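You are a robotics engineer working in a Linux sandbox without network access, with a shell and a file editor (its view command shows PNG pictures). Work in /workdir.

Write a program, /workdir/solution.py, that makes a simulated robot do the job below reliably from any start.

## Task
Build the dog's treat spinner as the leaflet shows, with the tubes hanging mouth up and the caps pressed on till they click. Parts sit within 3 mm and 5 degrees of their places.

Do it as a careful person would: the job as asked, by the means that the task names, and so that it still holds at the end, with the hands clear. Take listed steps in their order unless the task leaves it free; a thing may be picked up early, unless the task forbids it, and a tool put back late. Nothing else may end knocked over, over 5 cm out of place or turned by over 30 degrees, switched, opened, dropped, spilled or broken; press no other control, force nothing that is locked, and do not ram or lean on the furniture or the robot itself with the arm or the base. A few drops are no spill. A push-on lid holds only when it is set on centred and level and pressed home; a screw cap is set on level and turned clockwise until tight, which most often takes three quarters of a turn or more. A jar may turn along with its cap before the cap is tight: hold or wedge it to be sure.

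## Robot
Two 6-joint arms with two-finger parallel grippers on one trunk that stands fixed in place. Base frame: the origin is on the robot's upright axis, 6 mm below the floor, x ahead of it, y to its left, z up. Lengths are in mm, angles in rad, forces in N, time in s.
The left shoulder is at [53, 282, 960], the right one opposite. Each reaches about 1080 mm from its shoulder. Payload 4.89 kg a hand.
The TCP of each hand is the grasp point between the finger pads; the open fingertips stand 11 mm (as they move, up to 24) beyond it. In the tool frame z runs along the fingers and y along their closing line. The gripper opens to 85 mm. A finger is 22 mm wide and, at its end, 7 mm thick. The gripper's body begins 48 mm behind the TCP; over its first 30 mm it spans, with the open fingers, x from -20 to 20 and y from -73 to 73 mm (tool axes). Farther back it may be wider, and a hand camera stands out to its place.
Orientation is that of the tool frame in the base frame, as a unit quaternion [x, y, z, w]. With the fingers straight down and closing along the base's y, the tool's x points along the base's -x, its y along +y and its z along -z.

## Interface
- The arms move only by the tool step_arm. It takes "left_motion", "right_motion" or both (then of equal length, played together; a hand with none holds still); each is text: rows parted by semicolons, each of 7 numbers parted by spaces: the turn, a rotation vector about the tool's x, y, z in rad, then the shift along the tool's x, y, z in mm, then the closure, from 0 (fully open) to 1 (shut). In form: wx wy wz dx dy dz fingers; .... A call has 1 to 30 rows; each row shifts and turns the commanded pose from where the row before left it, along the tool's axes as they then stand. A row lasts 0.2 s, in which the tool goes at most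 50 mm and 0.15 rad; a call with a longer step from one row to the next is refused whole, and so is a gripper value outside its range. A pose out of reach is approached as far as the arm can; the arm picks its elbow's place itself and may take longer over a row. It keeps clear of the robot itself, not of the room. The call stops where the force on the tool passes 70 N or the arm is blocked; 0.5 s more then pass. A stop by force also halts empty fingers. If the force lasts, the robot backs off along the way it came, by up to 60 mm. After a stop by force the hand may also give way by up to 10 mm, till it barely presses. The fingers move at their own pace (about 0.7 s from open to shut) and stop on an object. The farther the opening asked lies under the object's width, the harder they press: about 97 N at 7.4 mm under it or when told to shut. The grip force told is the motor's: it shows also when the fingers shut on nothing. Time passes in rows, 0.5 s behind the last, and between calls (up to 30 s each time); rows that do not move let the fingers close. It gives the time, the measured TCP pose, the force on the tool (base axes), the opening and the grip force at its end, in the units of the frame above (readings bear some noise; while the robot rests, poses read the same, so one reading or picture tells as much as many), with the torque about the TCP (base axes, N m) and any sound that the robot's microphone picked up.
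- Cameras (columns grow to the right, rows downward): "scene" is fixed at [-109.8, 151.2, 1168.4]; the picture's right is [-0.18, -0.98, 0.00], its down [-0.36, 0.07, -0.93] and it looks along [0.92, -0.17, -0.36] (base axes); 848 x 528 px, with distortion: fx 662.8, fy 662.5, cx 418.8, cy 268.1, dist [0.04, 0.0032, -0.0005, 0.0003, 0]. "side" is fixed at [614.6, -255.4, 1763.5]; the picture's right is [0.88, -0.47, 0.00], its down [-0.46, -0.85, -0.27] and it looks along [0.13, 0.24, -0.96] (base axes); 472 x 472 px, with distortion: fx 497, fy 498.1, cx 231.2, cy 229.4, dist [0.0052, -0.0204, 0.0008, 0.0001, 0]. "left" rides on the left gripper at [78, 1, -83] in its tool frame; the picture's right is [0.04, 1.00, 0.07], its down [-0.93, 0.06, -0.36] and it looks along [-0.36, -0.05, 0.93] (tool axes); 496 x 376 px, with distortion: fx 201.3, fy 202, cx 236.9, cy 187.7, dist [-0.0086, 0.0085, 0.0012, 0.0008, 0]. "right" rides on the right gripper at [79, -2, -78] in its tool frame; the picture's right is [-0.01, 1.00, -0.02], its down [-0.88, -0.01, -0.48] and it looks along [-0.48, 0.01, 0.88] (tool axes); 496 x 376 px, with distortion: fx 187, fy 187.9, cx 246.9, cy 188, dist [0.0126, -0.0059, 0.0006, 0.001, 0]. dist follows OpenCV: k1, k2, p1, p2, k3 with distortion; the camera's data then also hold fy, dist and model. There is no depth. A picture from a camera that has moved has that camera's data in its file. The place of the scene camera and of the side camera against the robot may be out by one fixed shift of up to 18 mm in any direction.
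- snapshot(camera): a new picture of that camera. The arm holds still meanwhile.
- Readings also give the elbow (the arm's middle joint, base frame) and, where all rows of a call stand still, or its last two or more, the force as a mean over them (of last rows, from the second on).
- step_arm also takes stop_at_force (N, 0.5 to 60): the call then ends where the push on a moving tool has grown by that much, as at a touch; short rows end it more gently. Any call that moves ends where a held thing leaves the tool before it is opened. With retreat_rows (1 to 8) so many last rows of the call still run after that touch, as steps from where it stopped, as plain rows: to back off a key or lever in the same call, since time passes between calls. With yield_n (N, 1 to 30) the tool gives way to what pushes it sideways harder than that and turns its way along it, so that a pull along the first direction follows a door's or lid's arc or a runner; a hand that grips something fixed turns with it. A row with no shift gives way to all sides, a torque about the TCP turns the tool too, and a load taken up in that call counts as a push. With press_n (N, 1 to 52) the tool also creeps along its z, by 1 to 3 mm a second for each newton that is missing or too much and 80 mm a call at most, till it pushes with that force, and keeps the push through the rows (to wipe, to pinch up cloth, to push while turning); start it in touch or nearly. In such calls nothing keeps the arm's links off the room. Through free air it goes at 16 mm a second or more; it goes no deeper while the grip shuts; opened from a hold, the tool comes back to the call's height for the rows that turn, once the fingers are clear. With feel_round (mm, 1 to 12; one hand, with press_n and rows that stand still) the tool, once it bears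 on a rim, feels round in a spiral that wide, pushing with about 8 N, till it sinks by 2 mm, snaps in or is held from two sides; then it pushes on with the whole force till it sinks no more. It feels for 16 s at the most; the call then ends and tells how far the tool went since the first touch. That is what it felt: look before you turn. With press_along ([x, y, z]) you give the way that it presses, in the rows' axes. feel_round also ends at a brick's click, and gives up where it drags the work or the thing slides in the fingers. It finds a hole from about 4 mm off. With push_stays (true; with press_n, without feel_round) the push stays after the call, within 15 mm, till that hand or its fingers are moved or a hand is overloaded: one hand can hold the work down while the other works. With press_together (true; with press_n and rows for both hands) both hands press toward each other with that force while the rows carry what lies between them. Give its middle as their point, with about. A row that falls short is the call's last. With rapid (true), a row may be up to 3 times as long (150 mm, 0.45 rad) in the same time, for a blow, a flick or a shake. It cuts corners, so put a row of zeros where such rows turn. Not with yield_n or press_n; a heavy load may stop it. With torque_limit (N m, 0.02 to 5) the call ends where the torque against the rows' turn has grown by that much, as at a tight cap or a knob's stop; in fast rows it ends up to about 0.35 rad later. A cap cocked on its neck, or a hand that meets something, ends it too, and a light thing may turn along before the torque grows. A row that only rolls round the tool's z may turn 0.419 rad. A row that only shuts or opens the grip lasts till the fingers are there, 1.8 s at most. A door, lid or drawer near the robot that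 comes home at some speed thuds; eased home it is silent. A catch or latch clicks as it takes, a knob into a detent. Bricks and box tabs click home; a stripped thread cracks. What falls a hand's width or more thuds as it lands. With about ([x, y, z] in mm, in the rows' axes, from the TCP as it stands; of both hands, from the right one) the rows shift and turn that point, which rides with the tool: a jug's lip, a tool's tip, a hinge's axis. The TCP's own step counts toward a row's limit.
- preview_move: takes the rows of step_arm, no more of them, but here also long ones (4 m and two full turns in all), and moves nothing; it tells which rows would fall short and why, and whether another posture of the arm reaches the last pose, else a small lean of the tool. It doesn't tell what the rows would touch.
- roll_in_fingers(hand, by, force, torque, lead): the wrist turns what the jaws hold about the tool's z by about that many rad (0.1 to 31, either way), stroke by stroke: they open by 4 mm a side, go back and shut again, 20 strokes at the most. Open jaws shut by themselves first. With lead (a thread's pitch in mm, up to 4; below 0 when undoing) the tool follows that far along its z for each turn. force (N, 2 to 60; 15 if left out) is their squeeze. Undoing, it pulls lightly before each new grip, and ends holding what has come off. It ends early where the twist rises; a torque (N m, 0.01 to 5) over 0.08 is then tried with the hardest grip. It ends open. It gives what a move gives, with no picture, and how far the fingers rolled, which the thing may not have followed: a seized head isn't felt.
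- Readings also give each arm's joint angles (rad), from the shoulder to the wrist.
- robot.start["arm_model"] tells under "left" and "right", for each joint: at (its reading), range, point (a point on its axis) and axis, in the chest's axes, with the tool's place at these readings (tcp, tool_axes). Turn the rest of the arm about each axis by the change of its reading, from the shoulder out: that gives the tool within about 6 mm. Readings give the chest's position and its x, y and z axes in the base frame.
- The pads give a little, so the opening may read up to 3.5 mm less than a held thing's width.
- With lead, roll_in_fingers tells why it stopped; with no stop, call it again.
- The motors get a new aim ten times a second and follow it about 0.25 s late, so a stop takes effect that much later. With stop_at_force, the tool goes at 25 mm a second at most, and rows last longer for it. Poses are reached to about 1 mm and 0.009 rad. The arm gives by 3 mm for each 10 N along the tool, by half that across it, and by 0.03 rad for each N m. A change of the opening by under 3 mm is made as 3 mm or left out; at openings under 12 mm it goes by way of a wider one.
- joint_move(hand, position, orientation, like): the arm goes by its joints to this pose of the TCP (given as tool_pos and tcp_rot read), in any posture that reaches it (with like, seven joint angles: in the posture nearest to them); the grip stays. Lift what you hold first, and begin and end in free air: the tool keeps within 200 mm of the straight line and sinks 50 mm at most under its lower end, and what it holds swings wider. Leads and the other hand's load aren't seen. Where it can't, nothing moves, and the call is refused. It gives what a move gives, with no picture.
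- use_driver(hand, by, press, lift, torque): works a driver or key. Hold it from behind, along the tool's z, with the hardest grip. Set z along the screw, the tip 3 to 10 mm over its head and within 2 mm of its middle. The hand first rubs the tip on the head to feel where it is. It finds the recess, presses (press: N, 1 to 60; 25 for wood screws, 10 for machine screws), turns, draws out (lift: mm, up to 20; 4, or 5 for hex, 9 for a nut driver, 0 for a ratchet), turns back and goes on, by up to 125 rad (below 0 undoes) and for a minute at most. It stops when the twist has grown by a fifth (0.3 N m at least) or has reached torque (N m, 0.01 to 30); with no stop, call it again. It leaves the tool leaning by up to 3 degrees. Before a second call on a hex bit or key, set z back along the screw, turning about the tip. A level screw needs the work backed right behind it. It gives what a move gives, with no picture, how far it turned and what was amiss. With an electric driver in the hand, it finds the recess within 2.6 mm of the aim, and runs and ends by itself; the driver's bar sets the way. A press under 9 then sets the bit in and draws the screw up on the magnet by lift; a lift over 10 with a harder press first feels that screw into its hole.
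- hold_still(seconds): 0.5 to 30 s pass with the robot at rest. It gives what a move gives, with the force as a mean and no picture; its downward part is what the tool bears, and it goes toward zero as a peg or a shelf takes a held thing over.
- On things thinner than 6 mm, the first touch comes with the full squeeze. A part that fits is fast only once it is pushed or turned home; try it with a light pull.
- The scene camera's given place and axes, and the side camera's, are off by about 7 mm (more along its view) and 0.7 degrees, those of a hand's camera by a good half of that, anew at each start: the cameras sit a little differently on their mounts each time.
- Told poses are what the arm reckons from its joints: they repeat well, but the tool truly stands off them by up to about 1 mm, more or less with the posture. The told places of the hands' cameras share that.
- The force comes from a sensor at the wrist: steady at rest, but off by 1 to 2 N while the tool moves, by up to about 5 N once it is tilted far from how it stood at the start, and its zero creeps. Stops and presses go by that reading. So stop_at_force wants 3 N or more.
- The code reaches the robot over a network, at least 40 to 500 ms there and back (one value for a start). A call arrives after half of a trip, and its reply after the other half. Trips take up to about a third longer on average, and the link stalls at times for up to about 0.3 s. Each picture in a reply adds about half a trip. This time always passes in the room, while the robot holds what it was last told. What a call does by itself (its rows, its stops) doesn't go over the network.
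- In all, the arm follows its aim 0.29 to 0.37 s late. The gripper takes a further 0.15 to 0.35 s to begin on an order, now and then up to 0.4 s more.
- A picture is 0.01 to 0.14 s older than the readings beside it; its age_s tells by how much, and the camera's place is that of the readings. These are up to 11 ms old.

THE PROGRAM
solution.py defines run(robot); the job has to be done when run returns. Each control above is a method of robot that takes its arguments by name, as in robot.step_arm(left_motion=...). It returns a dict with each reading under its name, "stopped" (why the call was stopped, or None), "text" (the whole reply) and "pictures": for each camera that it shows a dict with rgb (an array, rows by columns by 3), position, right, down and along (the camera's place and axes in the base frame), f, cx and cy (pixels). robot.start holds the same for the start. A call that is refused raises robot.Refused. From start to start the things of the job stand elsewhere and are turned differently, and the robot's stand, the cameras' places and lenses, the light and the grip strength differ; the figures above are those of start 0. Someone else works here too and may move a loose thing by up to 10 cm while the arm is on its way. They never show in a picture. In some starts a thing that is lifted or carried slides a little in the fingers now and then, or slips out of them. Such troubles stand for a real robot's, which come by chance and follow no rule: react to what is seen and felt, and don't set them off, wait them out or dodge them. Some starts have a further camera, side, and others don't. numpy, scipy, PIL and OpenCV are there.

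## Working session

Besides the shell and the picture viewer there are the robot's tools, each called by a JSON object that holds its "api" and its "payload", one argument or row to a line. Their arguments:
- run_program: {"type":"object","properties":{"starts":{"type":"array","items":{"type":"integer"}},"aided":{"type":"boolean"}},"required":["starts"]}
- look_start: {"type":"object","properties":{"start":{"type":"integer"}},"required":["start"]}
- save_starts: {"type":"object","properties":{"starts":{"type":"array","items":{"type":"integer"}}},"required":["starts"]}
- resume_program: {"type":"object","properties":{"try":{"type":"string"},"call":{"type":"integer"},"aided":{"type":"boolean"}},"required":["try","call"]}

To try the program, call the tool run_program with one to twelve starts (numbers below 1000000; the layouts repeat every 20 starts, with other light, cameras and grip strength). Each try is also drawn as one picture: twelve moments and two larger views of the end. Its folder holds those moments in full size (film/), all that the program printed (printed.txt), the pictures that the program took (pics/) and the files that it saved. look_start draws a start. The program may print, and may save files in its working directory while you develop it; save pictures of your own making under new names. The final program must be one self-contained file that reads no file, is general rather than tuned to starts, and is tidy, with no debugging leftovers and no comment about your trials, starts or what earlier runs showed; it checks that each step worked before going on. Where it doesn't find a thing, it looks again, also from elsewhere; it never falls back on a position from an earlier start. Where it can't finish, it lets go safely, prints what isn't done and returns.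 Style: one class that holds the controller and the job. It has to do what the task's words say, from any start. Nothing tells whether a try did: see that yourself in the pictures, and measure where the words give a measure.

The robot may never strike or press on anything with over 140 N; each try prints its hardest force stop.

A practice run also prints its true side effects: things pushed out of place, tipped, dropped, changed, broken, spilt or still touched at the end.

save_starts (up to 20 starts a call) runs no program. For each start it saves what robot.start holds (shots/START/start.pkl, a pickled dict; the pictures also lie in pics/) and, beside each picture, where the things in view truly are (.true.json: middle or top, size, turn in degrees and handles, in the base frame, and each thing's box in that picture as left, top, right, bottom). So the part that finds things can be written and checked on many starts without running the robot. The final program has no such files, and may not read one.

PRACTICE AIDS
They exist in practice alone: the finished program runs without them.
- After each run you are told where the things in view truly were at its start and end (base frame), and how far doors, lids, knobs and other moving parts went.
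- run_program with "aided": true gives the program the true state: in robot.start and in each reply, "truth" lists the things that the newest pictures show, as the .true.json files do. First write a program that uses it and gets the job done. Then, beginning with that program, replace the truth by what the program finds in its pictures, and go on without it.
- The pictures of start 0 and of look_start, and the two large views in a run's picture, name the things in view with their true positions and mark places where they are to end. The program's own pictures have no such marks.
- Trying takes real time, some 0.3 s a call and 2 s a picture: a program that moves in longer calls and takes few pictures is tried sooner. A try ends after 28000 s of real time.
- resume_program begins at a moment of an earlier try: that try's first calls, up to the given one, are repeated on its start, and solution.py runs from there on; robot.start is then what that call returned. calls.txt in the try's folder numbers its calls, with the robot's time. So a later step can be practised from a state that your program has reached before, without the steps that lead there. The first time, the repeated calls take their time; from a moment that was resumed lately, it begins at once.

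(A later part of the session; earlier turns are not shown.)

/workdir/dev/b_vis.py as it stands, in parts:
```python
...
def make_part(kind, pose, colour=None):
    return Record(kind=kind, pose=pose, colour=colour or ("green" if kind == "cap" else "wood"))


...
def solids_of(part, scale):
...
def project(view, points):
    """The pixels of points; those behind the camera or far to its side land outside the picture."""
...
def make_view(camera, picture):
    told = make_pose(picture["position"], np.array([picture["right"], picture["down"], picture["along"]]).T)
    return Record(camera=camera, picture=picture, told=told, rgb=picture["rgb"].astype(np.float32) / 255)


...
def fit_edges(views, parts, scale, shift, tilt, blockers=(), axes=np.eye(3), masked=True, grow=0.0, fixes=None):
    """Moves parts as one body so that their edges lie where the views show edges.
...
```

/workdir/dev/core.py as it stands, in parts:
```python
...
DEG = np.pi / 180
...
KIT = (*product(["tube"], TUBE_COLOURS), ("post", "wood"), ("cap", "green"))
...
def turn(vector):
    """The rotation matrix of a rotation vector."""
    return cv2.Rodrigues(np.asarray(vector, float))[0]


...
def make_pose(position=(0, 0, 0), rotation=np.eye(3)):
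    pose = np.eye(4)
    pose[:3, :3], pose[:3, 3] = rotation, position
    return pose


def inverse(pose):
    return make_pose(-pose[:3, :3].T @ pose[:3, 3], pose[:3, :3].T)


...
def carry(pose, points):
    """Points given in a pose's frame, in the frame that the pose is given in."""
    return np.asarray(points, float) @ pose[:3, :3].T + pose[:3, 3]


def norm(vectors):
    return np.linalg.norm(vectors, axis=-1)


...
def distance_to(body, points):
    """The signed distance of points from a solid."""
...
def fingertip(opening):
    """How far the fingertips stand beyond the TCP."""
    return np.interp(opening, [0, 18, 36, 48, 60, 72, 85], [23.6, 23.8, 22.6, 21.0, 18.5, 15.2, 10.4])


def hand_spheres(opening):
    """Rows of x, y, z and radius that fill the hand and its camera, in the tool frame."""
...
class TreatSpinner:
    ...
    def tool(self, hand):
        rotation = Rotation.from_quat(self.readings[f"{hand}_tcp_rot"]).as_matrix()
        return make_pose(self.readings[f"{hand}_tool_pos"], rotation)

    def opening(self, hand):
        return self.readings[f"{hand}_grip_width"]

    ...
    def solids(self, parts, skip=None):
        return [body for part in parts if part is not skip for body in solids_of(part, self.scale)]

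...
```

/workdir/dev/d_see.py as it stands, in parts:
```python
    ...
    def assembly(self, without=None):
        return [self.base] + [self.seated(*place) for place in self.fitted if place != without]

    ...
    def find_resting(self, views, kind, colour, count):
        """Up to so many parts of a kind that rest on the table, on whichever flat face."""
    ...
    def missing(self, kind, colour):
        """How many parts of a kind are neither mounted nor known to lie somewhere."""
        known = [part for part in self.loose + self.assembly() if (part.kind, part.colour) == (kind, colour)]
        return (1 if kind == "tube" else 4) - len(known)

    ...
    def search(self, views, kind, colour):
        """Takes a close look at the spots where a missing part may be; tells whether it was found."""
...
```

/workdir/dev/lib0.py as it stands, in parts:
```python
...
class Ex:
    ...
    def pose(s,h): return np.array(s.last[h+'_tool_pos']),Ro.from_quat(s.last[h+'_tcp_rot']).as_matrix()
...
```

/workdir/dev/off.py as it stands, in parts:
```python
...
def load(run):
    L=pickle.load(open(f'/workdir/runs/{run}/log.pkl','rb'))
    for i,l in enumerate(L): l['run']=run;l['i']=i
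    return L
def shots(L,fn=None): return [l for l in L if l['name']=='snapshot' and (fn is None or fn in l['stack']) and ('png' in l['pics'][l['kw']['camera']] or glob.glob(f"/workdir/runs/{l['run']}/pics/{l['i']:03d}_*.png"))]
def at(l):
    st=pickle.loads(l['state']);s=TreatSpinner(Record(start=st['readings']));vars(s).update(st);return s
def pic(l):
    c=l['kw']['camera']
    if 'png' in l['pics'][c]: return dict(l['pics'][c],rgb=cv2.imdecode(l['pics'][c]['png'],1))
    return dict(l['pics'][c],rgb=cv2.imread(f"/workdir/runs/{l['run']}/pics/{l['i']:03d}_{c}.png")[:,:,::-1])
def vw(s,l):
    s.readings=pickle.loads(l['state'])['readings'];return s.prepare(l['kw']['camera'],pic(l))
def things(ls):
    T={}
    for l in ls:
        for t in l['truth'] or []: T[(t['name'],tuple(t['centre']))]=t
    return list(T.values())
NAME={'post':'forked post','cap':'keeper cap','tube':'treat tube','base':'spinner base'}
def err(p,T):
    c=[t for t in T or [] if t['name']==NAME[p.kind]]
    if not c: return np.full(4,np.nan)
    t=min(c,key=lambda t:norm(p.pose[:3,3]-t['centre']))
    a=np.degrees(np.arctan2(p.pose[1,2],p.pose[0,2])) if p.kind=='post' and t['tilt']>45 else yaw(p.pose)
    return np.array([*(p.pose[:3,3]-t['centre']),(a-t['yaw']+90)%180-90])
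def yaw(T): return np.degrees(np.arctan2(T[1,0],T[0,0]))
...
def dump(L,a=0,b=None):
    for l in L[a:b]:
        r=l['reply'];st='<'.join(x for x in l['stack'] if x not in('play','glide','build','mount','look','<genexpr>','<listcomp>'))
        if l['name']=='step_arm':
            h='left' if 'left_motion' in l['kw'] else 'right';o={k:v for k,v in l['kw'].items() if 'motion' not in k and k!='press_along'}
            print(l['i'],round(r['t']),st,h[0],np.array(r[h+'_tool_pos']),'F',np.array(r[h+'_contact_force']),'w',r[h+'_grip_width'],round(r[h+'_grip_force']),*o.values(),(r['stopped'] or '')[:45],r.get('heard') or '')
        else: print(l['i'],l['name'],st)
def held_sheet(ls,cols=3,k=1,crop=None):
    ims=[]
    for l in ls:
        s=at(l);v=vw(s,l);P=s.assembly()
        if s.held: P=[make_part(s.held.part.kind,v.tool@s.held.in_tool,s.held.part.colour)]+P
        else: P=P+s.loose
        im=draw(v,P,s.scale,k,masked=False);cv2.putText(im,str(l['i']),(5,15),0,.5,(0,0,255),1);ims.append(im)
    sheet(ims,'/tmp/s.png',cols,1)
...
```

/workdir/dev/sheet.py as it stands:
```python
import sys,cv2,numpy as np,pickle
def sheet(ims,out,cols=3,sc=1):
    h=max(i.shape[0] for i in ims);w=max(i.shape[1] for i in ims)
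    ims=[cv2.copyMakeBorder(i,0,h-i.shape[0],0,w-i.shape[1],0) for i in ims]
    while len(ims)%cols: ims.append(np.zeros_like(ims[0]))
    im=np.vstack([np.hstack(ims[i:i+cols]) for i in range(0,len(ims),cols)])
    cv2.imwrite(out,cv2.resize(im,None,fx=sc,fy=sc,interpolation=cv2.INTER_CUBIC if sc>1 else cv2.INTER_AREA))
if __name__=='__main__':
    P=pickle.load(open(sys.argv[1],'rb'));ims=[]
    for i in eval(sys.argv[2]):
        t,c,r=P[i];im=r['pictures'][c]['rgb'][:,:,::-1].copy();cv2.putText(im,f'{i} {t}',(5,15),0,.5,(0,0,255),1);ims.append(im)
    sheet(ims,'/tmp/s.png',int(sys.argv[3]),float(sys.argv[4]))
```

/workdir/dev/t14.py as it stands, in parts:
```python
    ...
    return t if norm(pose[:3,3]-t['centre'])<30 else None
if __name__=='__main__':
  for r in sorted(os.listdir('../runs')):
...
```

```bash
cd /workdir/dev; python3 -c "
from off import *
core.note=lambda *a:None
L=load('018_start5');S=[L[i] for i in (257,266,381,425,543)]
for l in shots(L):
    if l['i'] in(251,254,257,261,266,379,381,418,421,425,436,486,539,543,559,563): print(l['i'],[(t['centre'],t['yaw'],t.get('tilt')) for t in l['truth'] or [] if t['name']=='keeper cap'][:5])
dump(L,262,267);dump(L,378,384)
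M=load('018_start9');S+=[M[158]]
for i in (146,148,151,154,158,169):
    s=at(M[i+1]);p=s.tool(s.held.hand)@s.held.in_tool if s.held else None
    print(i,[(t['name'][:6],t['centre'],t['yaw'],t.get('tilt')) for t in M[i]['truth'] or [] if t['name'] in('treat tube','spinner base') ][:3], None if p is None else (p[:3,3],yaw(p)),s.base.pose[:3,3],yaw(s.base.pose))
held_sheet([l for l in S if l['name']=='snapshot'],3,1)
"; sed 's/ \+/ /g' ../runs/018_start5/notes.txt | awk '$1>=482' | grep -vE "seated \('(post|tube)|locate|BASE" | cut -c1-110 | head -34
```

```text
251 [([916.0, 454.0, 748.0], -97.0, 0), ([762.0, 16.0, 748.0], -67.0, 0), ([719.0, -138.0, 748.0], -151.0, 0), ([703.0, -35.0, 748.0], -174.0, 0)]
254 [([916.0, 454.0, 748.0], -97.0, 0), ([763.0, 16.0, 749.0], -68.0, 0), ([719.0, -138.0, 748.0], -151.0, 0), ([703.0, -35.0, 748.0], -174.0, 0)]
257 [([916.0, 454.0, 748.0], -97.0, 0), ([854.0, 210.0, 894.0], -83.0, 1), ([719.0, -138.0, 748.0], -151.0, 0), ([703.0, -35.0, 748.0], -174.0, 0)]
261 [([916.0, 454.0, 748.0], -97.0, 0), ([854.0, 209.0, 875.0], -84.0, 1), ([719.0, -138.0, 748.0], -151.0, 0), ([703.0, -35.0, 748.0], -174.0, 0)]
266 [([916.0, 454.0, 748.0], -97.0, 0), ([860.0, 208.0, 897.0], -78.0, 1), ([719.0, -138.0, 748.0], -151.0, 0), ([703.0, -35.0, 748.0], -174.0, 0)]
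379 [([873.0, 56.0, 860.0], 96.0, 0), ([741.0, -117.0, 752.0], -136.0, 90), ([855.0, 209.0, 860.0], 97.0, 0), ([864.0, 133.0, 860.0], 98.0, 0)]
381 [([873.0, 56.0, 860.0], 96.0, 0), ([741.0, -117.0, 752.0], -136.0, 90), ([855.0, 209.0, 860.0], 97.0, 0), ([864.0, 133.0, 860.0], 98.0, 0)]
421 [([873.0, 56.0, 860.0], 96.0, 0), ([883.0, -22.0, 902.0], 97.0, 179), ([855.0, 209.0, 860.0], 97.0, 0), ([864.0, 133.0, 860.0], 98.0, 0)]
425 [([873.0, 56.0, 860.0], 96.0, 0), ([882.0, -22.0, 874.0], 97.0, 180), ([855.0, 209.0, 860.0], 97.0, 0), ([864.0, 133.0, 860.0], 98.0, 0)]
436 [([873.0, 56.0, 860.0], 97.0, 0), ([882.0, -22.0, 875.0], 97.0, 179), ([855.0, 209.0, 860.0], 97.0, 0), ([864.0, 133.0, 860.0], 98.0, 0)]
486 [([873.0, 56.0, 860.0], 97.0, 0), ([882.0, -20.0, 874.0], -83.0, 179), ([855.0, 209.0, 860.0], 97.0, 0), ([864.0, 133.0, 860.0], 98.0, 0)]
543 [([873.0, 56.0, 860.0], 97.0, 0), ([697.0, -5.0, 897.0], -34.0, 90), ([855.0, 209.0, 860.0], 97.0, 0), ([864.0, 133.0, 860.0], 98.0, 0)]
559 [([873.0, 56.0, 860.0], 97.0, 0), ([882.0, -21.0, 894.0], -84.0, 0), ([855.0, 209.0, 860.0], 97.0, 0), ([864.0, 133.0, 860.0], 98.0, 0)]
563 [([873.0, 56.0, 860.0], 97.0, 0), ([885.0, -32.0, 878.0], -83.0, 26), ([855.0, 209.0, 860.0], 97.0, 0), ([864.0, 133.0, 860.0], 98.0, 0)]
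262 544 insert<work l [854.2 209.6 886.8] F [0.1 0.1 0.2] w 41.2 92  
263 548 lower<insert<work l [854.2 209.7 876.5] F [-0.3  0.2  1.5] w 41.2 92 5.0 stopped in row 12 (left hand): the force on t 
264 549 move_fingers<let_go<work l [853.7 209.6 876.2] F [-2.6 -0.1 -0.7] w 53.2 0  
265 550 rise<let_go<work l [854.2 210.1 911.1] F [ 0.2  0.1 -0.2] w 53.2 0  
266 snapshot work
378 755 travel<pick<work r [ 907.2 -280.5  904.9] F [-3.   0.1  0.7] w 52.4 0  
379 snapshot pick<work
380 760 lower<pick<work r [ 908.1 -280.1  799.2] F [-4.1 -0.6  0. ] w 52.4 0 5.0  
381 snapshot pick<work
382 762 lower<pick<work r [ 908.  -279.8  786. ] F [-2.7 -0.8  2.5] w 52.4 1 5.0 stopped in row 8 (right hand): the force on t 
383 764 move_fingers<free_hands<work r [ 907.9 -279.7  786.1] F [-3.1 -0.7  0.6] w 58.4 0  
146 [('spinne', [790.0, -108.0, 749.0], -95.0, 0), ('treat ', [546.0, -409.0, 774.0], 106.0, 0), ('treat ', [527.0, -162.0, 774.0], 23.0, 0)] None [ 789.28 -110.67  749.38] -94.0930551652607
148 [('spinne', [790.0, -108.0, 749.0], -95.0, 0), ('treat ', [546.0, -409.0, 774.0], 106.0, 0), ('treat ', [527.0, -162.0, 774.0], 23.0, 0)] None [ 789.28 -110.67  749.38] -94.0930551652607
151 [('spinne', [790.0, -108.0, 749.0], -95.0, 0), ('treat ', [546.0, -409.0, 774.0], 106.0, 0), ('treat ', [527.0, -162.0, 774.0], 23.0, 0)] (array([ 544.98, -409.68,  773.94]), np.float64(-43.54171462529885)) [ 789.28 -110.67  749.38] -94.0930551652607
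154 [('spinne', [790.0, -108.0, 749.0], -95.0, 0), ('treat ', [796.0, -30.0, 920.0], -125.0, 0), ('treat ', [527.0, -162.0, 774.0], 23.0, 0)] (array([796.38, -30.64, 920.14]), np.float64(85.60694605731538)) [ 789.28 -110.67  749.38] -94.0930551652607
158 [('spinne', [790.0, -108.0, 749.0], -95.0, 0), ('treat ', [795.0, -30.0, 854.0], -125.0, 0), ('treat ', [527.0, -162.0, 774.0], 23.0, 0)] (array([795.37, -29.73, 854.24]), np.float64(85.5223025911871)) [ 789.38 -108.12  749.38] -94.34503514227711
169 [('spinne', [790.0, -108.0, 749.0], -95.0, 0), ('treat ', [795.0, -27.0, 854.0], -125.0, 0), ('treat ', [527.0, -162.0, 774.0], 23.0, 0)] (array([795.62, -26.68, 854.04]), np.float64(85.52887092025689)) [ 789.64 -107.95  749.38] -94.3859910020151
482 held [[0.5, 0.0, -0.4], [0.1, -0.0, -0.2]] [-0.2 1.6 0.1] 0.75 0.81
486 held [[0.5, -0.0, -0.4], [0.1, -0.1, -0.2]] [-0.1 1.6 0.1] 0.81 0.81
486 base [0.8 0.1] 0.1 0.63 188
488 insert ('cap', 3) False [-0.3 0.3 7.8] [-2.3 -0.9 0.5] False
490 insert ('cap', 3) True [-1.5 0.8 7.7] [-2.5 -0.5 0.6] False
493 held [[0.3, -0.0, -0.4], [-0.1, -0.1, -0.1]] [-0.2 1.6 0.1] 0.78 0.81
497 held [[0.3, -0.0, -0.4], [-0.1, -0.1, -0.1]] [-0.1 1.6 0. ] 0.81 0.81
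497 base [-0.4 -0.1] 0.1 0.62 191
499 insert ('cap', 3) False [-0. -0.4 7.6] [-2.6 -0.8 1.1] False
501 insert ('cap', 3) True [-0.3 -1.9 7.9] [-2.4 -0.3 0.5] False
502 SETBACK a cap did not go into its place 1039.1
503 held [[0.3, -0.0, -0.4], [-0.1, -0.1, -0.1]] [-0.2 1.7 0.1] 0.77 0.81
505 held [[-0.0, -0.1, -0.6], [-0.1, -0.0, -0.5]] [ 0.3 0.4 -0.1] 0.77 0.81
531 seated ('cap', 0) [0. 0.1 0.2] 1.0 0.82 270
531 seated ('cap', 1) [-0. -0.2 0.2] 1.4 0.84 223
531 seated ('cap', 2) [0.2 0. 0.2] 1.4 0.81 217
531 ('cap', 3) right 6.8 True False 1090.2
543 held [[-0.1, -0.1, 0.9], [0.5, -0.1, 0.3]] [0. 2.8 0.1] 0.68 0.76
547 ('cap', 3) right 4.2 False False 1136.0
559 held [[0.6, 1.2, 8.4], [-5.4, 1.3, 14.0]] [ 0.1 26.5 0. ] 0.76 0.77
563 held [[-0.0, -0.0, 0.1], [-0.1, -0.1, 0.1]] [-0. 0.2 0. ] 0.83 0.76
563 base [0.1 0.1] 0.1 0.66 140
565 insert ('cap', 3) False [ 0.5 -0.2 -1.1] [ 0.7 -0.2 2.9] False
568 seated ('cap', 3) [0. 0. 0.] 0.0 0.0 63
568 SETBACK a cap does not seem to sit right 1179.0
591 seated ('cap', 0) [0. 0.1 0.2] 1.4 0.85 270
591 seated ('cap', 1) [ 0.1 -0.3 0.4] 1.5 0.84 228
591 seated ('cap', 2) [ 0.1 -0.2 0.4] 1.0 0.82 227
591 seated ('cap', 3) [0. 0. 0.] 0.0 0.0 226
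591 ('cap', 3) right 7.0 True False 1218.0
603 held [[-0.1, 0.1, 0.2], [0.1, 0.1, 0.3]] [0. 0.6 0. ] 0.82 0.82
607 ('cap', 3) left 4.3 False False 1263.2
620 held [[-0.0, -0.0, 0.1], [-0.1, 0.0, -0.1]] [-0. 0.7 0.2] 0.81 0.87
624 held [[-0.0, -0.0, 0.1], [-0.1, 0.0, -0.1]] [0. 0.7 0.1] 0.82 0.87
```

View /tmp/s.png

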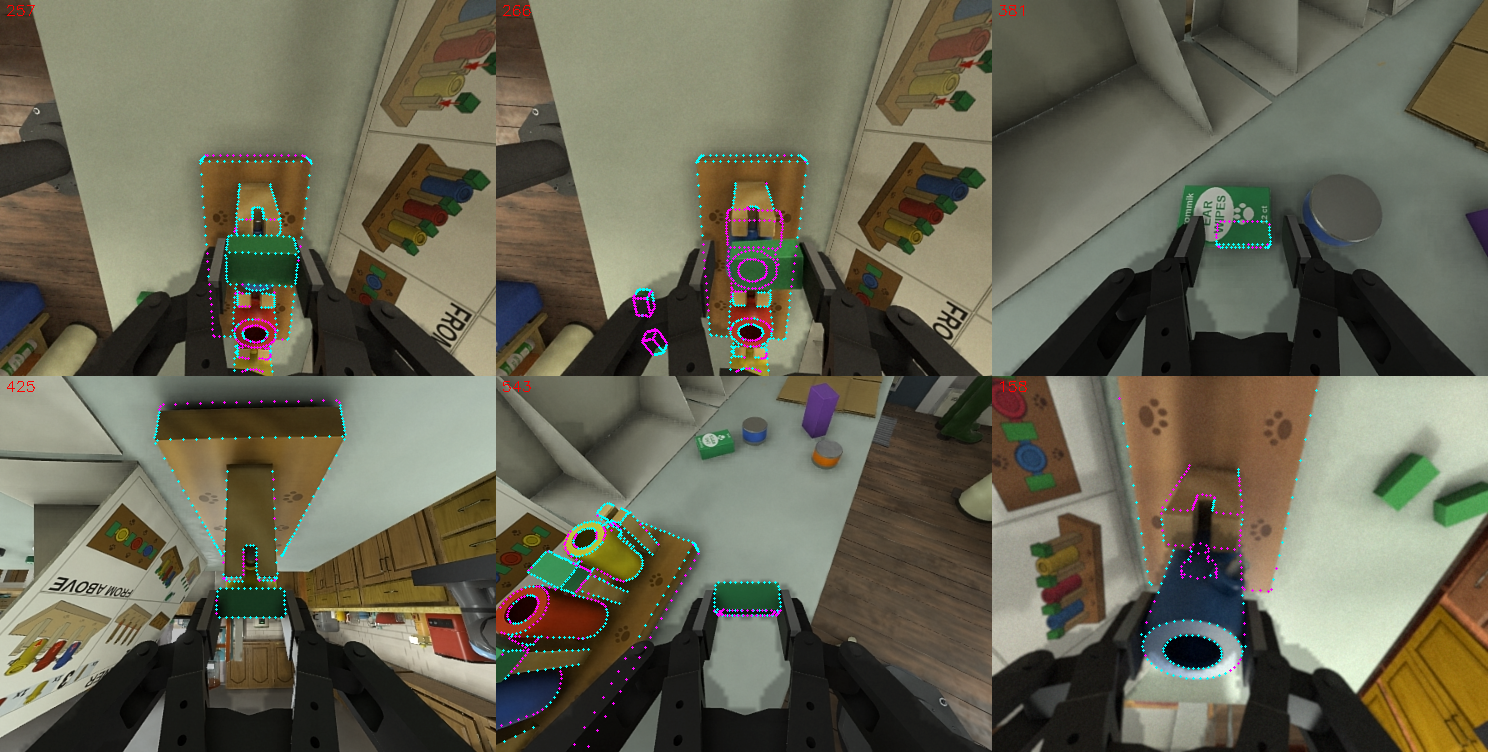

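```bash
cd /workdir/dev; cat > t17.py <<'E'
from off import *
core.note=lambda *a:None
def crops(items,half=45,k=3,cols=6,overlay=None):
    ims=[]
    for l,p in items:
        s=at(l);v=vw(s,l);c=project(v,np.array([p],float))[0]
        if not (0<c[0]<496 and 0<c[1]<376): continue
        h=int(half*200/norm(v.pose[:3,3]-p))
        im=cv2.getRectSubPix((v.rgb[:,:,::-1]*255).astype(np.uint8),(2*h,2*h),tuple(c));im=cv2.resize(im,(240,240),interpolation=cv2.INTER_CUBIC)
        cv2.putText(im,f"{l['run'][9:]}:{l['i']}",(5,15),0,.5,(0,0,255),1);ims.append(im)
    sheet(ims,'/tmp/s.png',cols,1)
if __name__=='__main__':
    L=load('018_start5')
    print([x for x in L[264]['reply']['text'].split('\n') if not x.startswith(('right','chest','left_j','left_e'))]);print([x for x in L[265]['reply']['text'].split('\n') if not x.startswith(('right','chest','left'))])
    items=[]
    for l in shots(L):
        if 384<l['i']<420 or 445<l['i']<481:
            c=[t for t in l['truth'] or [] if t['name']=='keeper cap' and t['centre'][2]<800]
            if c and norm(np.subtract(pic(l)['position'],c[0]['centre']))<400: items.append((l,c[0]['centre']));print(l['i'],c[0]['centre'],c[0]['tilt'],end='; ')
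    crops(items)
E
python3 t17.py; grep locate ../runs/018_start5/notes.txt | awk '$1>375 && $1<545'
```

```text
['t: 549.2', 'left_tool_pos: [853.7, 209.6, 876.2]', 'left_tcp_rot: [0.663, 0.748, 0.001, -0.002]', 'left_contact_force: [-2.6, -0.1, -0.7]', 'left_mean force: [-1.71, 0.05, -0.2]', 'left_ft_torque: [0.01, 0.02, 0.01]', 'left_grip_width: 53.2', 'left_grip_force: 0.1', "left joints allow a turn about the tool's z of: [1.571, -4.363]"]
['t: 550.5']
392 [741.0, -117.0, 752.0] 90; 397 [741.0, -117.0, 752.0] 90; 399 [741.0, -117.0, 752.0] 90; 402 [741.0, -117.0, 752.0] 90; 406 [741.0, -117.0, 752.0] 90; 412 [741.0, -117.0, 752.0] 90; 414 [741.0, -117.0, 752.0] 90; 417 [741.0, -116.0, 752.0] 90; 455 [693.0, -44.0, 752.0] 90; 462 [693.0, -44.0, 752.0] 90; 465 [693.0, -44.0, 752.0] 90; 469 [693.0, -44.0, 752.0] 90; 474 [693.0, -44.0, 752.0] 90; 476 [693.0, -44.0, 752.0] 90; 479 [693.0, -44.0, 752.0] 90; 379    locate [0.6 0.9] 1.5 0.54 44 flip 1.8 cap False
381    locate [-0.4 -0.4] 0.8 0.49 54 flip 3.0 cap False
412    locate [-0.2  0.8] 1.1 0.84 40 flip 4.7 cap False
414    locate [ 0.6 -0.3] 0.6 0.91 36 flip 3.1 cap False
417    locate [0.1 0.3] 0.3 0.7 34 flip 3.0 cap True
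474    locate [-0.8 -0.2] 0.1 0.85 54 flip 2.2 cap False
476    locate [-0.  -0.1] 0.3 0.83 63 flip -0.5 cap False
479    locate [-0.3 -0.1] 0.2 0.75 63 flip -1.0 cap True
535    locate [0.4 0.6] 0.6 0.81 72 flip -4.6 cap False
537    locate [-0.7 -0.5] 0.4 0.79 73 flip -4.6 cap False
540    locate [1.2 1.1] 0.5 0.68 74 flip -4.1 cap True
```

View /tmp/s.png

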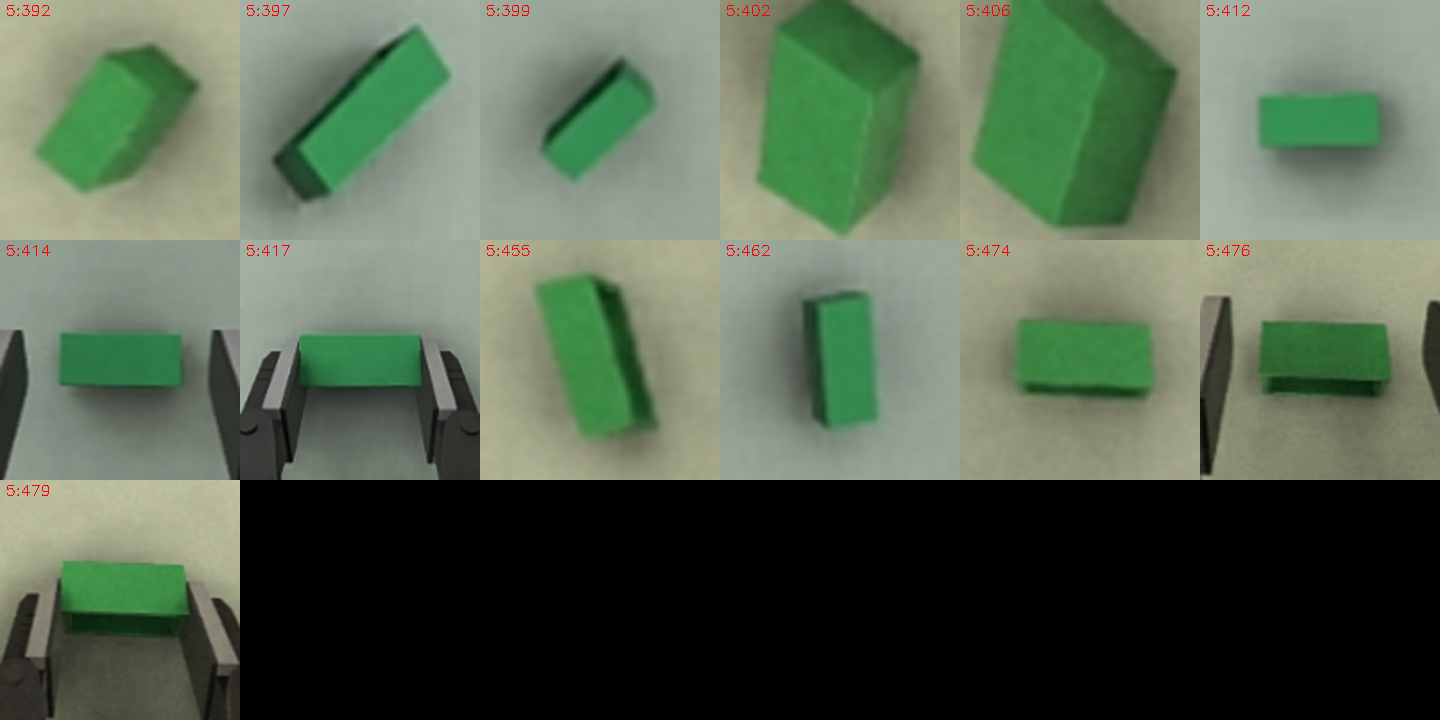

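```bash
cd /workdir/dev; python3 -c "
from t17 import *
import os
items=[]
for r in sorted(os.listdir('../runs')):
    if r[:3]<'011' or not os.path.exists(f'../runs/{r}/log.pkl'): continue
    L=load(r);seen={}
    for l in shots(L):
        for t in l['truth'] or []:
            if t['name']=='keeper cap' and t['centre'][2]<800 and t['tilt']>45:
                e=np.array(pic(l)['position']);d=norm(e-t['centre'])
                if d<330 and (t['centre']-e)@pic(l)['along']/d>.8: seen.setdefault((r,tuple(np.round(np.array(t['centre'])/8)),t['tilt']//45),[]).append((l,t['centre']))
    for k,v in seen.items():
        print(k[0],v[0][1],k[2]*45,[l['i'] for l,_ in v])
        if r!='018_start5' or v[0][0]['i']>500: items+=v[-4:]
crops(items[:30],35)
"
```

```text
017_start14 [909.0, -156.0, 746.0] 180 [164]
017_start14 [722.0, -81.0, 746.0] 180 [176, 178, 181]
017_start14 [725.0, -40.0, 750.0] 90 [192, 194, 197]
018_start13 [588.0, -238.0, 758.0] 90 [299, 301, 329, 331, 334]
018_start5 [741.0, -117.0, 752.0] 90 [296, 320, 322, 325, 412, 414]
018_start5 [741.0, -116.0, 752.0] 90 [417]
018_start5 [693.0, -44.0, 752.0] 90 [474, 476, 479, 611, 613, 616]
018_start5 [699.0, -6.0, 748.0] 180 [535, 537]
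018_start5 [700.0, -6.0, 749.0] 180 [540]
018_start5 [696.0, -4.0, 752.0] 90 [551, 553, 556]
018_start5 [888.0, -120.0, 749.0] 180 [600]
```

View /tmp/s.png

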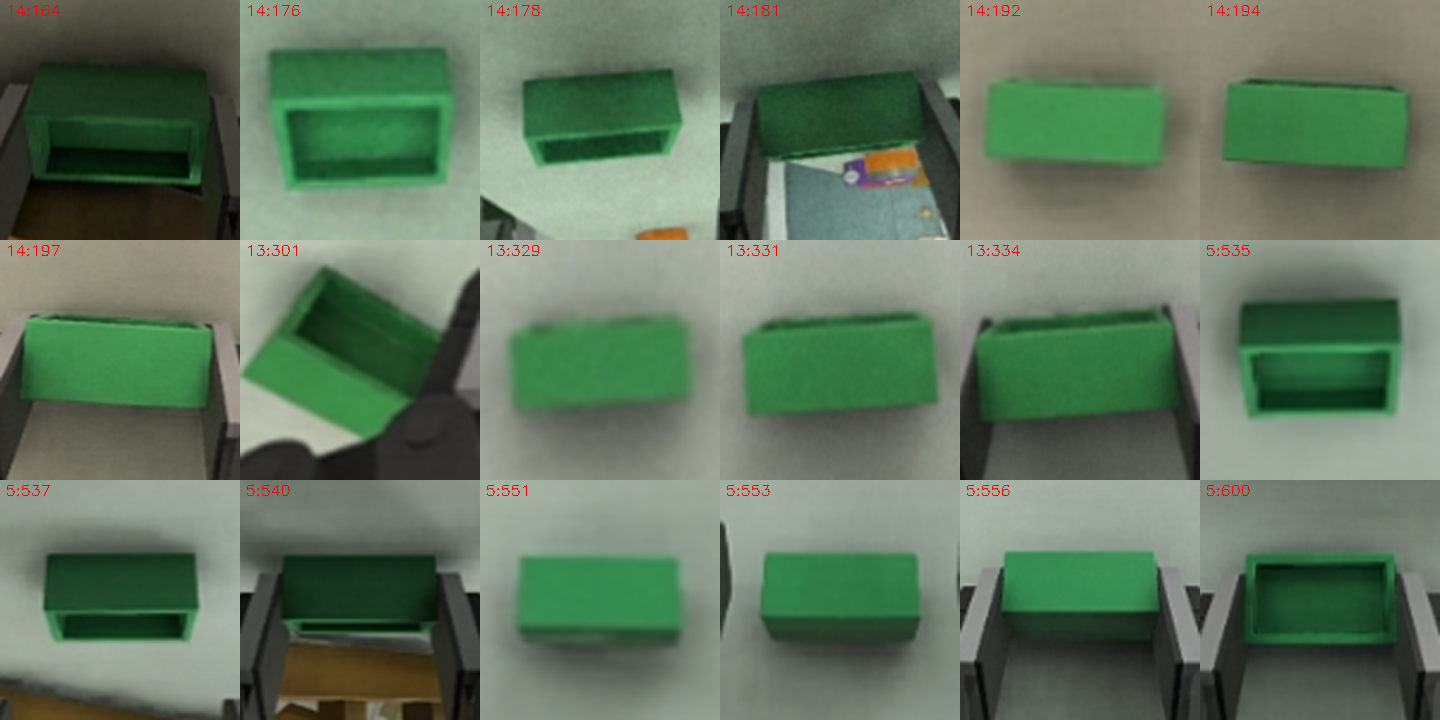

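```bash
cd /workdir/dev; cat t12.py; python3 - <<'E'
import glob,re,numpy as np
for kind in ('cap','post','tube'):
    v=[]
    for f in sorted(glob.glob('../runs/01[678]*/notes.txt')):
        for x in open(f):
            m=re.search(r'^(\d+) .* (\S+) (\d+) flip (\S+) '+kind+' False',x)
            if m: v.append((float(m[4]),float(m[2]),f[12:-10],m[1]))
    v.sort();print(kind,len(v),np.percentile([x[0] for x in v],[0,10,50,90]),v[-8:]);print('  lowest support',sorted(v,key=lambda x:x[1])[:6])
E
cat > t18.py <<'E'
# tube spin alternatives in locate
from off import *
core.note=lambda *a:None
import os
R=[]
for r in sorted(os.listdir('../runs')):
    if r[:3] not in ('012','018'): continue
    L=load(r)
    for l in shots(L,'pick'):
        s=at(l);s2=at(L[l['i']+1])
        c=[(p,q) for p,q in zip(s.loose,s2.loose) if p.kind=='tube' and len(s.loose)==len(s2.loose) and np.abs(p.pose-q.pose).max()>0]
        if not c: continue
        part=c[0][0];v=vw(s,l);b=s.solids(s.loose+s.assembly(),part)
        if part.pose[2,2]<.9: continue
        F=[fit_edges([v],[make_part('tube',part.pose@make_pose(0,turn(a*DEG*Z)),part.colour)],s.scale,(2,2,0),(0,0,2.5 if a==0 else 4),b) for a in range(0,180,12)]
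        e=[err(make_part('tube',f.pose),l['truth'])[3] for f in F];k=1+int(np.argmax([f.evidence for f in F[1:]]))
        R.append((round(F[k].evidence-F[0].evidence,1),r[4:],l['i'],part.colour,round(e[0],1),round(e[k],1)))
R.sort(reverse=True)
for x in R[:10]: print(*x)
print(len(R),np.percentile([x[0] for x in R],[10,50,90]),[x for x in R if abs(x[4])>3.5].__len__(),np.percentile([abs(x[4]) for x in R],[50,90,97]))
E
OMP_NUM_THREADS=1 python3 t18.py
```

```text
from off import *
FITS={};_fe=core.fit_edges
def fe(*a,**k):
    f=_fe(*a,**k);FITS[id(f.pose)]=f;return f
core.fit_edges=fe
def stock(r,n=0):
    L=load(r);S=shots(L,'look_over_table')[6*n:6*n+6] if n>=0 else shots(L,'look_over_table')[-6:]
    s=pickle.load(open(f'/tmp/{r}.pkl','rb')) if r<'009' else at(L[S[-1]['i']+1])
    V=[vw(s,l) for l in S];t=time.time();s.take_stock(V);T=things(S)
    print(r,s.find_table_end(V),' '.join(f"{p.colour[0]}{FITS[id(p.pose)].support:.2f}/{p.pose[2,2]:.0f}/{norm(err(p,T)[:3]):.0f}" for p in s.loose),round(time.time()-t),flush=True)
    return s,V
if __name__=='__main__':
    for r in ['007_start1','007_start10','007_start14','007_start3','007_start7','008_start6','011_start18','011_start0']: stock(r)
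    s,V=stock('011_start3',-1)
    t=time.time();P=[p for p in s.loose if p.colour=='yellow']
    for i in range(4):
        p=s.plan(P,('tube',0));print(p.hand,p.cost,p.layover,time.time()-t)
        if p.layover is None: break
        P[0].pose=p.layover
cap 140 [-19.3  -7.3  -3.4  -1.4] [(-0.5, 0.83, 'start5', '476'), (1.8, 0.49, 'start13', '331'), (1.8, 0.54, 'start5', '379'), (2.2, 0.85, 'start5', '474'), (3.0, 0.49, 'start5', '381'), (3.1, 0.91, 'start5', '414'), (4.7, 0.84, 'start5', '412'), (6.2, 0.46, 'start13', '329')]
  lowest support [(-5.4, 0.0, 'start16', '309'), (6.2, 0.46, 'start13', '329'), (1.8, 0.49, 'start13', '331'), (3.0, 0.49, 'start5', '381'), (1.8, 0.54, 'start5', '379'), (-9.1, 0.6, 'start14', '178')]
post 146 [-18.3  -15.65 -11.85  -9.5 ] [(-9.0, 0.68, 'start23', '171'), (-8.9, 0.73, 'start19', '103'), (-8.6, 0.69, 'start16', '123'), (-8.6, 0.7, 'start2', '123'), (-8.3, 0.69, 'start4', '90'), (-6.8, 0.64, 'start23', '205'), (-5.1, 0.64, 'start17', '134'), (-4.2, 0.67, 'start4', '125')]
  lowest support [(-6.8, 0.64, 'start23', '205'), (-5.1, 0.64, 'start17', '134'), (-13.0, 0.67, 'start23', '203'), (-4.2, 0.67, 'start4', '125'), (-11.8, 0.68, 'start23', '169'), (-9.0, 0.68, 'start23', '171')]
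tube 86 [-56.9  -53.45 -46.6  -31.65] [(-31.3, 0.65, 'start8', '162'), (-31.2, 0.61, 'start13', '170'), (-31.0, 0.58, 'start9', '146'), (-28.1, 0.6, 'start23', '350'), (-27.3, 0.53, 'start23', '364'), (-25.6, 0.53, 'start9', '248'), (-9.0, 0.52, 'start5', '183'), (-7.9, 0.48, 'start5', '185')]
  lowest support [(-7.9, 0.48, 'start5', '185'), (-33.9, 0.51, 'start23', '366'), (-9.0, 0.52, 'start5', '183'), (-27.3, 0.53, 'start23', '364'), (-25.6, 0.53, 'start9', '248'), (-31.9, 0.58, 'start9', '250')]
14.9 start23 380 red -8.3 0.6
11.2 start9 148 blue 29.1 0.6
10.9 start9 146 blue 24.9 0.4
1.1 start13 149 red -0.2 -0.4
0.9 start5 185 red 0.5 -0.3
0.6 start6 197 red -0.5 -0.7
0.6 start5 183 red 0.3 0.5
0.4 start6 157 blue 0.3 -0.1
0.4 start23 382 red 0.5 0.6
0.4 start13 151 red 1.5 2.1
116 [-13.65  -9.2    0.05] 3 [0.4  0.95 1.5 ]
```

```bash
cd /workdir/dev; python3 -c "
from off import *
import os
n=0
for r in sorted(os.listdir('../runs')):
    if r[:3] not in ('011','012','018'): continue
    L=load(r)
    for l in L[1:]:
        if l['name']=='step_arm' and 'let_go' in l['stack'] and 'move_fingers' in l['stack']:
            h='left' if 'left_motion' in l['kw'] else 'right';i=l['i'];n+=1
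            j=i+1
            while 'rise' not in L[j]['stack']: j+=1
            F=[np.array(L[k]['reply'][h+'_contact_force']) for k in (i,j)];s=at(L[i-1])
            if norm((F[0]-F[1]))>1.3: print(r,i,s.held.part.kind,F[0]-F[1],l['stack'][3])
print(n)
L=load('018_start5')
for l in shots(L):
    if 264<l['i']<290: print(l['i'],at(l).readings['t'],l['kw']['camera'],at(l).tool('left')[:3,3].round(),[(t['centre'],t['tilt']) for t in l['truth'] or [] if t['name']=='keeper cap' and t['centre'][0] not in (916,719,703)])
L=load('018_start17');print(open('../runs/018_start17/notes.txt').read().split('SETBACK')[0][-600:])
L=load('018_start23');print(open('../runs/018_start23/notes.txt').read().split('SETBACK')[0][-300:]);dump(L,68,76)
"
```

```text
011_start0 117 post [-0.3 -0.3  1.4] mount
011_start0 212 tube [ 0.8 -0.2  1.1] mount
011_start18 86 post [-0.3 -0.4  1.5] mount
011_start3 164 post [-0.5  1.1  0.5] lay_down
011_start3 235 tube [ 0.8 -0.5  1. ] lay_down
012_start18 174 post [-0.4  0.6  1.3] lay_down
012_start18 214 tube [-0.6 -0.3  1.5] mount
012_start22 136 post [-1.2 -1.2 -0.3] lay_down
012_start22 265 cap [-0.9  0.3  0.9] mount
012_start3 116 post [ 0.5 -0.1  1.5] mount
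012_start7 270 tube [0.5 0.8 1.3] mount
018_start15 244 cap [-0.4 -0.5  1.2] mount
018_start16 83 post [ 0.7  1.2 -0.4] mount
018_start16 250 cap [-1.1 -0.4  0.9] mount
018_start16 292 cap [0.8 0.3 1.2] mount
018_start19 341 cap [ 0.6 -0.4  1.1] mount
018_start2 61 post [-0.6  0.8  1. ] mount
018_start2 172 tube [-0.7 -0.1  1.3] mount
018_start4 134 post [-0.1 -0.9  1.8] lay_down
018_start4 196 tube [-0.9  0.9  0.8] mount
018_start4 261 cap [-0.7  0.1  1.3] mount
018_start4 290 cap [-0.9  0.3  1.3] mount
018_start4 322 cap [-0.1  1.1  0.8] mount
018_start5 264 cap [-2.8 -0.2 -0.5] mount
018_start5 606 cap [-0.9 -0.8  0.9] lay_down
018_start8 190 tube [0.6 0.4 1.2] mount
018_start8 223 tube [ 0.7 -0.2  1.1] mount
270
266 550.5 left [854. 210. 911.] [([860.0, 208.0, 897.0], 1)]
268 554.6 left [792. 501. 992.] [([795.0, 507.0, 978.0], 1)]
270 556.6 left [650. 362. 992.] [([653.0, 368.0, 978.0], 1)]
272 559.6 left [743. 149. 992.] [([747.0, 155.0, 978.0], 1)]
275 565.4 right [ 399.  469. 1079.] [([403.0, 474.0, 1065.0], 1)]
277 567.2 right [ 399.  469. 1079.] [([403.0, 474.0, 1065.0], 1)]
279 569.1 right [ 399.  469. 1079.] [([403.0, 474.0, 1065.0], 1)]
282 577.0 left [771.  94. 983.] [([781.0, 100.0, 972.0], 36)]
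284 580.0 left [893. 210. 969.] [([895.0, 208.0, 954.0], 34)]
286 581.9 left [862.  94. 960.] [([868.0, 100.0, 947.0], 16)]
288 586.9 left [868. 158. 935.] [([875.0, 149.0, 926.0], 40)]
 post False
48    locate [-0.1 -0.3] 0.1 0.85 59 flip -11.5 post False
51    locate [-0.   0.1] 0.0 0.58 52 flip -6.7 post True
54    held [[-0.0, -0.2, 0.2], [0.8, 0.2, -1.0]] [ 0.1 -0.8 -0.1] 0.76 0.77
58    held [[0.1, -0.1, -0.1], [0.5, 0.0, -0.6]] [ 0.1 -0.3  0. ] 0.66 0.77
58    base [ 0.1 -0.2] 0.2 0.65 50
60    insert ('post', 3) False [-0.3  0.2  0.4] [-2.9  5.4 -3.2] False
63    seated ('post', 3) [ 1.3 -0.2 -0.1] 0.3 0.68 55
63 ('post', 2) left 2.1 False False 124.7
66    locate [0.1 0. ] 0.0 0.8 66 flip -14.3 post False
68    locate [ 0.5 -0.1] 0.1 0.83 59 flip -11.9 post False
69 
2.8 -0.7] False
62    insert ('post', 3) True [-0.4 -0.   1.1] [ 2.8 -3.2  0.7] False
65    seated ('post', 3) [ 1.   0.1 -0.3] 0.9 0.66 52
65 ('post', 2) left 2.6 False False 127.9
68    locate [ 0.5 -0. ] 0.2 0.8 66 flip -16.1 post False
70    locate [0.2 0.1] 0.0 0.77 59 flip -12.0 post False
72 
68 snapshot pick<work
69 140 lower<pick<work l [817.8 263.4 809.5] F [-1.3 -0.4 -0.4] w 47.1 0 5.0  
70 snapshot pick<work
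71 144 lower<pick<work l [817.7 263.4 764.2] F [-1.7 -0.1 -0.5] w 47.1 0 5.0  
72 146 move_fingers<pick<work l [817.6 263.3 764.1] F [-1.7 -0.1 -0.7] w 21.3 0  
73 147 move_fingers<free_hands<work l [817.6 263.4 764.1] F [-1.5  0.  -0.8] w 27.3 0  
74 149 lower<free_hands<work l [831.8 261.  789.7] F [-1.9 -0.5 -1.3] w 27.3 0 5.0  
75 151 rise<free_hands<work l [830.4 261.9 812.5] F [-1.6 -0.3 -1.3] w 27.3 0  
```

```bash
cd /workdir/dev; python3 -c "
from off import *
for r,a,b in (('018_start17',58,80),('018_start23',66,84)):
  L=load(r)
  if '17' in r: dump(L,57,62);dump(L,67,72)
  last=None
  for l in shots(L):
    if a<=l['i']<b:
        x=[(t['centre'],t['yaw']) for t in l['truth'] or [] if t['name'] in ('forked post','spinner base')]
        if x!=last: print(l['i'],x)
        last=x
"
```

```text
57 114 lower<line_up<insert<work l [761.6 -59.8 876.9] F [-2.6  5.4 -7.5] w 37.2 37 5.0  
58 snapshot line_up<insert<work
59 115 insert<work l [760.8 -60.5 874.7] F [-2.6  5.3 -7.9] w 37.2 37  
60 121 lower<insert<work l [761.3 -60.  850.9] F [-2.9  5.4 -3.2] w 37.2 37 5.0  
61 123 move_fingers<let_go<work l [761.3 -60.1 850.9] F [-2.4  4.9 -7.2] w 49.5 0  
67 137 lower<pick<work l [650.  231.6 817.9] F [ 0.1 -0.7  0.2] w 49.5 0 5.0  
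68 snapshot pick<work
69 141 lower<pick<work l [649.2 231.8 780.2] F [-1.3 -1.7  0.8] w 50.1 1 5.0 stopped in row 16 (left hand): the force on t 
70 143 move_fingers<free_hands<work l [648.8 232.1 780.3] F [-2.3  0.2  0.9] w 55.5 0  
71 145 lower<free_hands<work l [664.7 233.5 806.4] F [-0.3 -0.8 -0.2] w 55.5 0 5.0  
58 [([748.0, 45.0, 760.0], -83.0), ([613.0, 227.0, 753.0], 7.0), ([764.0, -78.0, 840.0], -83.0), ([763.0, 254.0, 753.0], 10.0), ([738.0, 367.0, 753.0], -14.0)]
63 [([748.0, 45.0, 760.0], -83.0), ([613.0, 227.0, 753.0], 7.0), ([764.0, -79.0, 814.0], -82.0), ([763.0, 254.0, 753.0], 10.0), ([738.0, 367.0, 753.0], -14.0)]
74 [([748.0, 45.0, 760.0], -83.0), ([613.0, 227.0, 753.0], 7.0), ([764.0, -79.0, 814.0], -83.0), ([763.0, 254.0, 753.0], 10.0), ([738.0, 367.0, 753.0], -14.0)]
68 [([921.0, 80.0, 752.0], -97.0), ([781.0, 268.0, 745.0], -7.0), ([907.0, -38.0, 803.0], -97.0), ([922.0, 290.0, 745.0], -19.0), ([960.0, 374.0, 745.0], -15.0)]
77 [([921.0, 80.0, 752.0], -97.0), ([791.0, 345.0, 745.0], -14.0), ([907.0, -38.0, 803.0], -97.0), ([922.0, 290.0, 745.0], -19.0), ([960.0, 374.0, 745.0], -15.0)]
```

```bash
cd /workdir/dev; python3 -c "
from off import *
ev=[('018_start17',69)]
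L=load('017_start14');ev+=[('017_start14',l['i']) for l in L[1:] if l['name']=='step_arm' and l['reply']['stopped'] and 'pick' in l['stack']]
for r,i in ev:
    L=load(r);s=at(L[i+1]);h='left' if 'left_motion' in L[i]['kw'] else 'right';T=s.tool(h);sp=hand_spheres(s.opening(h))
    b=solids_of(s.base,s.scale)[0];d=distance_to(b,carry(T,sp[:,:3]))-sp[:,3];k=d.argmin()
    # nearest base surface point in the tool frame
    c=carry(inverse(b.pose),carry(T,sp[k,:3]));q=carry(inverse(T),carry(b.pose,np.clip(c,-b.half,b.half)))
    print(r,i,'w',s.opening(h),'tip',fingertip(s.opening(h)).round(1),'clear',d[k].round(1),sp[k],'point',q,'up in tool',T[2,:3],'on',(np.abs(c)>b.half))
"

```

```text
018_start17 69 w 50.1 tip 20.6 clear 1.1 [ -7.   -30.55  -1.44   6.  ] point [ -7.18 -37.66  -1.32] up in tool [ 0.5   0.   -0.87] on [ True False  True]
017_start14 30 w 31.1 tip 22.9 clear 1.8 [-7.5  19.05 19.13  3.8 ] point [-8.25 23.9  21.83] up in tool [-0.64  0.   -0.77] on [ True False  True]
017_start14 63 w 31.9 tip 22.9 clear 1.5 [  7.5  -19.45  19.07   3.8 ] point [  7.5  -23.71  22.27] up in tool [ 0.64  0.   -0.77] on [ True False  True]
017_start14 96 w 31.9 tip 22.9 clear 1.2 [-7.5  19.45 19.07  3.8 ] point [-6.83 22.43 23.06] up in tool [-0.5   0.   -0.87] on [ True False  True]
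017_start14 129 w 31.6 tip 22.9 clear 1.6 [  7.5  -19.3   19.09   3.8 ] point [  6.68 -23.03  22.9 ] up in tool [ 0.64 -0.   -0.77] on [ True False  True]
```

```bash
cd /workdir/dev; sed -n '/def find_spots/,/return spots/p' d_see.py; cat > t19.py <<'E'
# true and false candidates of find_resting over all logged scans
from off import *
import os
core.note=lambda *a:None
FITS={};_fe=core.fit_edges
def fe(*a,**k):
    f=_fe(*a,**k);FITS[id(f.pose)]=f;return f
core.fit_edges=fe
def scans(r):
    L=load(r);S=shots(L,'look_over_table')
    for n in range(0,len(S)-5,6):
        six=S[n:n+6];i=six[-1]['i']+1
        while i<len(L) and 'inspect' in L[i]['stack']: i+=1
        if i<len(L): yield at(L[i]),six,L
if __name__=='__main__':
  out=[]
  for r in sorted(os.listdir('../runs'))[int(sys.argv[2])::2]:
    if r[:3] not in sys.argv[1].split(','): continue
    for n,(s,six,L) in enumerate(scans(r)):
        if n>5: break
        V=[vw(s,l) for l in six];T=things(six);s.loose=[]
        if n==0: s.first_clutter=[]
        for kind,colour in KIT:
            P=s.find_resting(V,kind,colour,s.missing(kind,colour)+1)
            for p in P:
                e=err(p,T);ok=norm(e[:3])<6;t=min([t for t in T if 'centre' in t],key=lambda t:norm(p.pose[:3,3]-t['centre']));f=FITS[id(p.pose)]
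                out.append((ok,kind,round(f.support,2),round(f.count),colour,r,six[0]['i'],t['name'],round(norm(p.pose[:3,3]-t['centre'])),round(min([distance_to(b,p.pose[:3,3]) for b in at(L[-1]).first_clutter],default=999))))
                if ok: s.loose.append(p)
        for t in T:
            k=[a for a,b in NAME.items() if b==t['name'] and a!='base']
            if k and t['centre'][2]<s.table+46 and not (k[0]=='tube' and 20<t['tilt']<160) and not any(norm(p.pose[:3,3]-t['centre'])<6 for p in s.loose): print('MISSED',r,six[0]['i'],t['name'],t['centre'],t['tilt'])
  pickle.dump(out,open(f'/tmp/c{sys.argv[2]}.pkl','wb'))
E
cat > t19b.py <<'E'
import pickle,numpy as np
o=pickle.load(open('/tmp/c0.pkl','rb'))+pickle.load(open('/tmp/c1.pkl','rb'))
for k in('post','tube','cap'):
    t=sorted(x[2:] for x in o if x[0] and x[1]==k);f=sorted((x[2:] for x in o if not x[0] and x[1]==k),reverse=True)
    print(k,'true',len(t),np.percentile([x[0] for x in t],[0,2,10,50]),'nearest to clutter',sorted(x[-1] for x in t)[:3],'false',len(f))
    for x in f[:9]: print('   ',*x)
E
export OMP_NUM_THREADS=1; python3 t19.py 018 0 & python3 t19.py 018 1; wait; python3 t19b.py
```

```text
    def find_spots(self, views, kind, colour):
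        """The likeliest spots for a part that has gone astray, low over the table or anywhere on the spinner."""
        known = self.loose + self.assembly()
        grid = self.work_area(0, 5) + np.arange(9, 150, 7)[:, None, None, None] * Z
        over_base = distance_to(solid(self.base.pose, SIZE["base"] / 2 + (20, 20, 150)), grid) < 0
        possible = (over_base | (grid[..., 2] < self.table + 40)) & (distance_to(self.furniture()[1], grid) > 8)
        for body in self.solids(known):
            possible &= distance_to(body, grid) > 2
        votes = possible * vote(views, [unexplained(view, colour, known, self.scale) for view in views], grid) ** 3
        width = {"post": 2.2, "tube": 3.0, "cap": 1.5}[kind]
        votes = ndimage.gaussian_filter(votes, (0.7, width, width))
        for body in self.first_clutter:
            votes[distance_to(body, grid) < 12] *= 0.3
        spots = []
        while len(spots) < 4 and votes.max() > 0.04:
            spots.append(grid[np.unravel_index(votes.argmax(), votes.shape)])
            note("   spot", spots[-1].round(), round(votes.max(), 2))
            votes[norm(grid - spots[-1]) < 55] = 0
        return spots
post true 61 [0.53  0.586 0.69  0.76 ] nearest to clutter [199, 201, 201] false 7
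    0.54 88 wood 018_start17 74 forked post 53 422
    0.52 94 wood 018_start23 109 forked post 50 363
    0.49 44 wood 018_start13 220 forked post 29 362
    0.48 90 wood 018_start5 511 kitchen scale 219 700
    0.47 147 wood 018_start4 19 forked post 52 371
    0.46 91 wood 018_start5 268 keeper cap 160 700
    0.44 32 wood 018_start13 276 treat tube 46 326
tube true 62 [0.53   0.5522 0.581  0.66  ] nearest to clutter [42, 48, 48] false 1
    0.48 45 blue 018_start23 516 forked post 42 182
cap true 120 [0.66   0.6838 0.74   0.8   ] nearest to clutter [45, 61, 61] false 15
    0.65 171 green 018_start15 19 ear wipes box 24 -14
    0.63 134 green 018_start5 511 ear wipes box 22 -16
    0.62 252 green 018_start13 276 ear wipes box 24 -14
    0.61 208 green 018_start23 516 ear wipes box 23 -14
    0.61 138 green 018_start5 388 ear wipes box 22 -16
    0.61 132 green 018_start5 268 ear wipes box 22 -16
    0.6 208 green 018_start23 109 ear wipes box 23 -15
    0.6 183 green 018_start13 220 ear wipes box 24 -14
    0.59 195 green 018_start23 19 ear wipes box 22 -15
```

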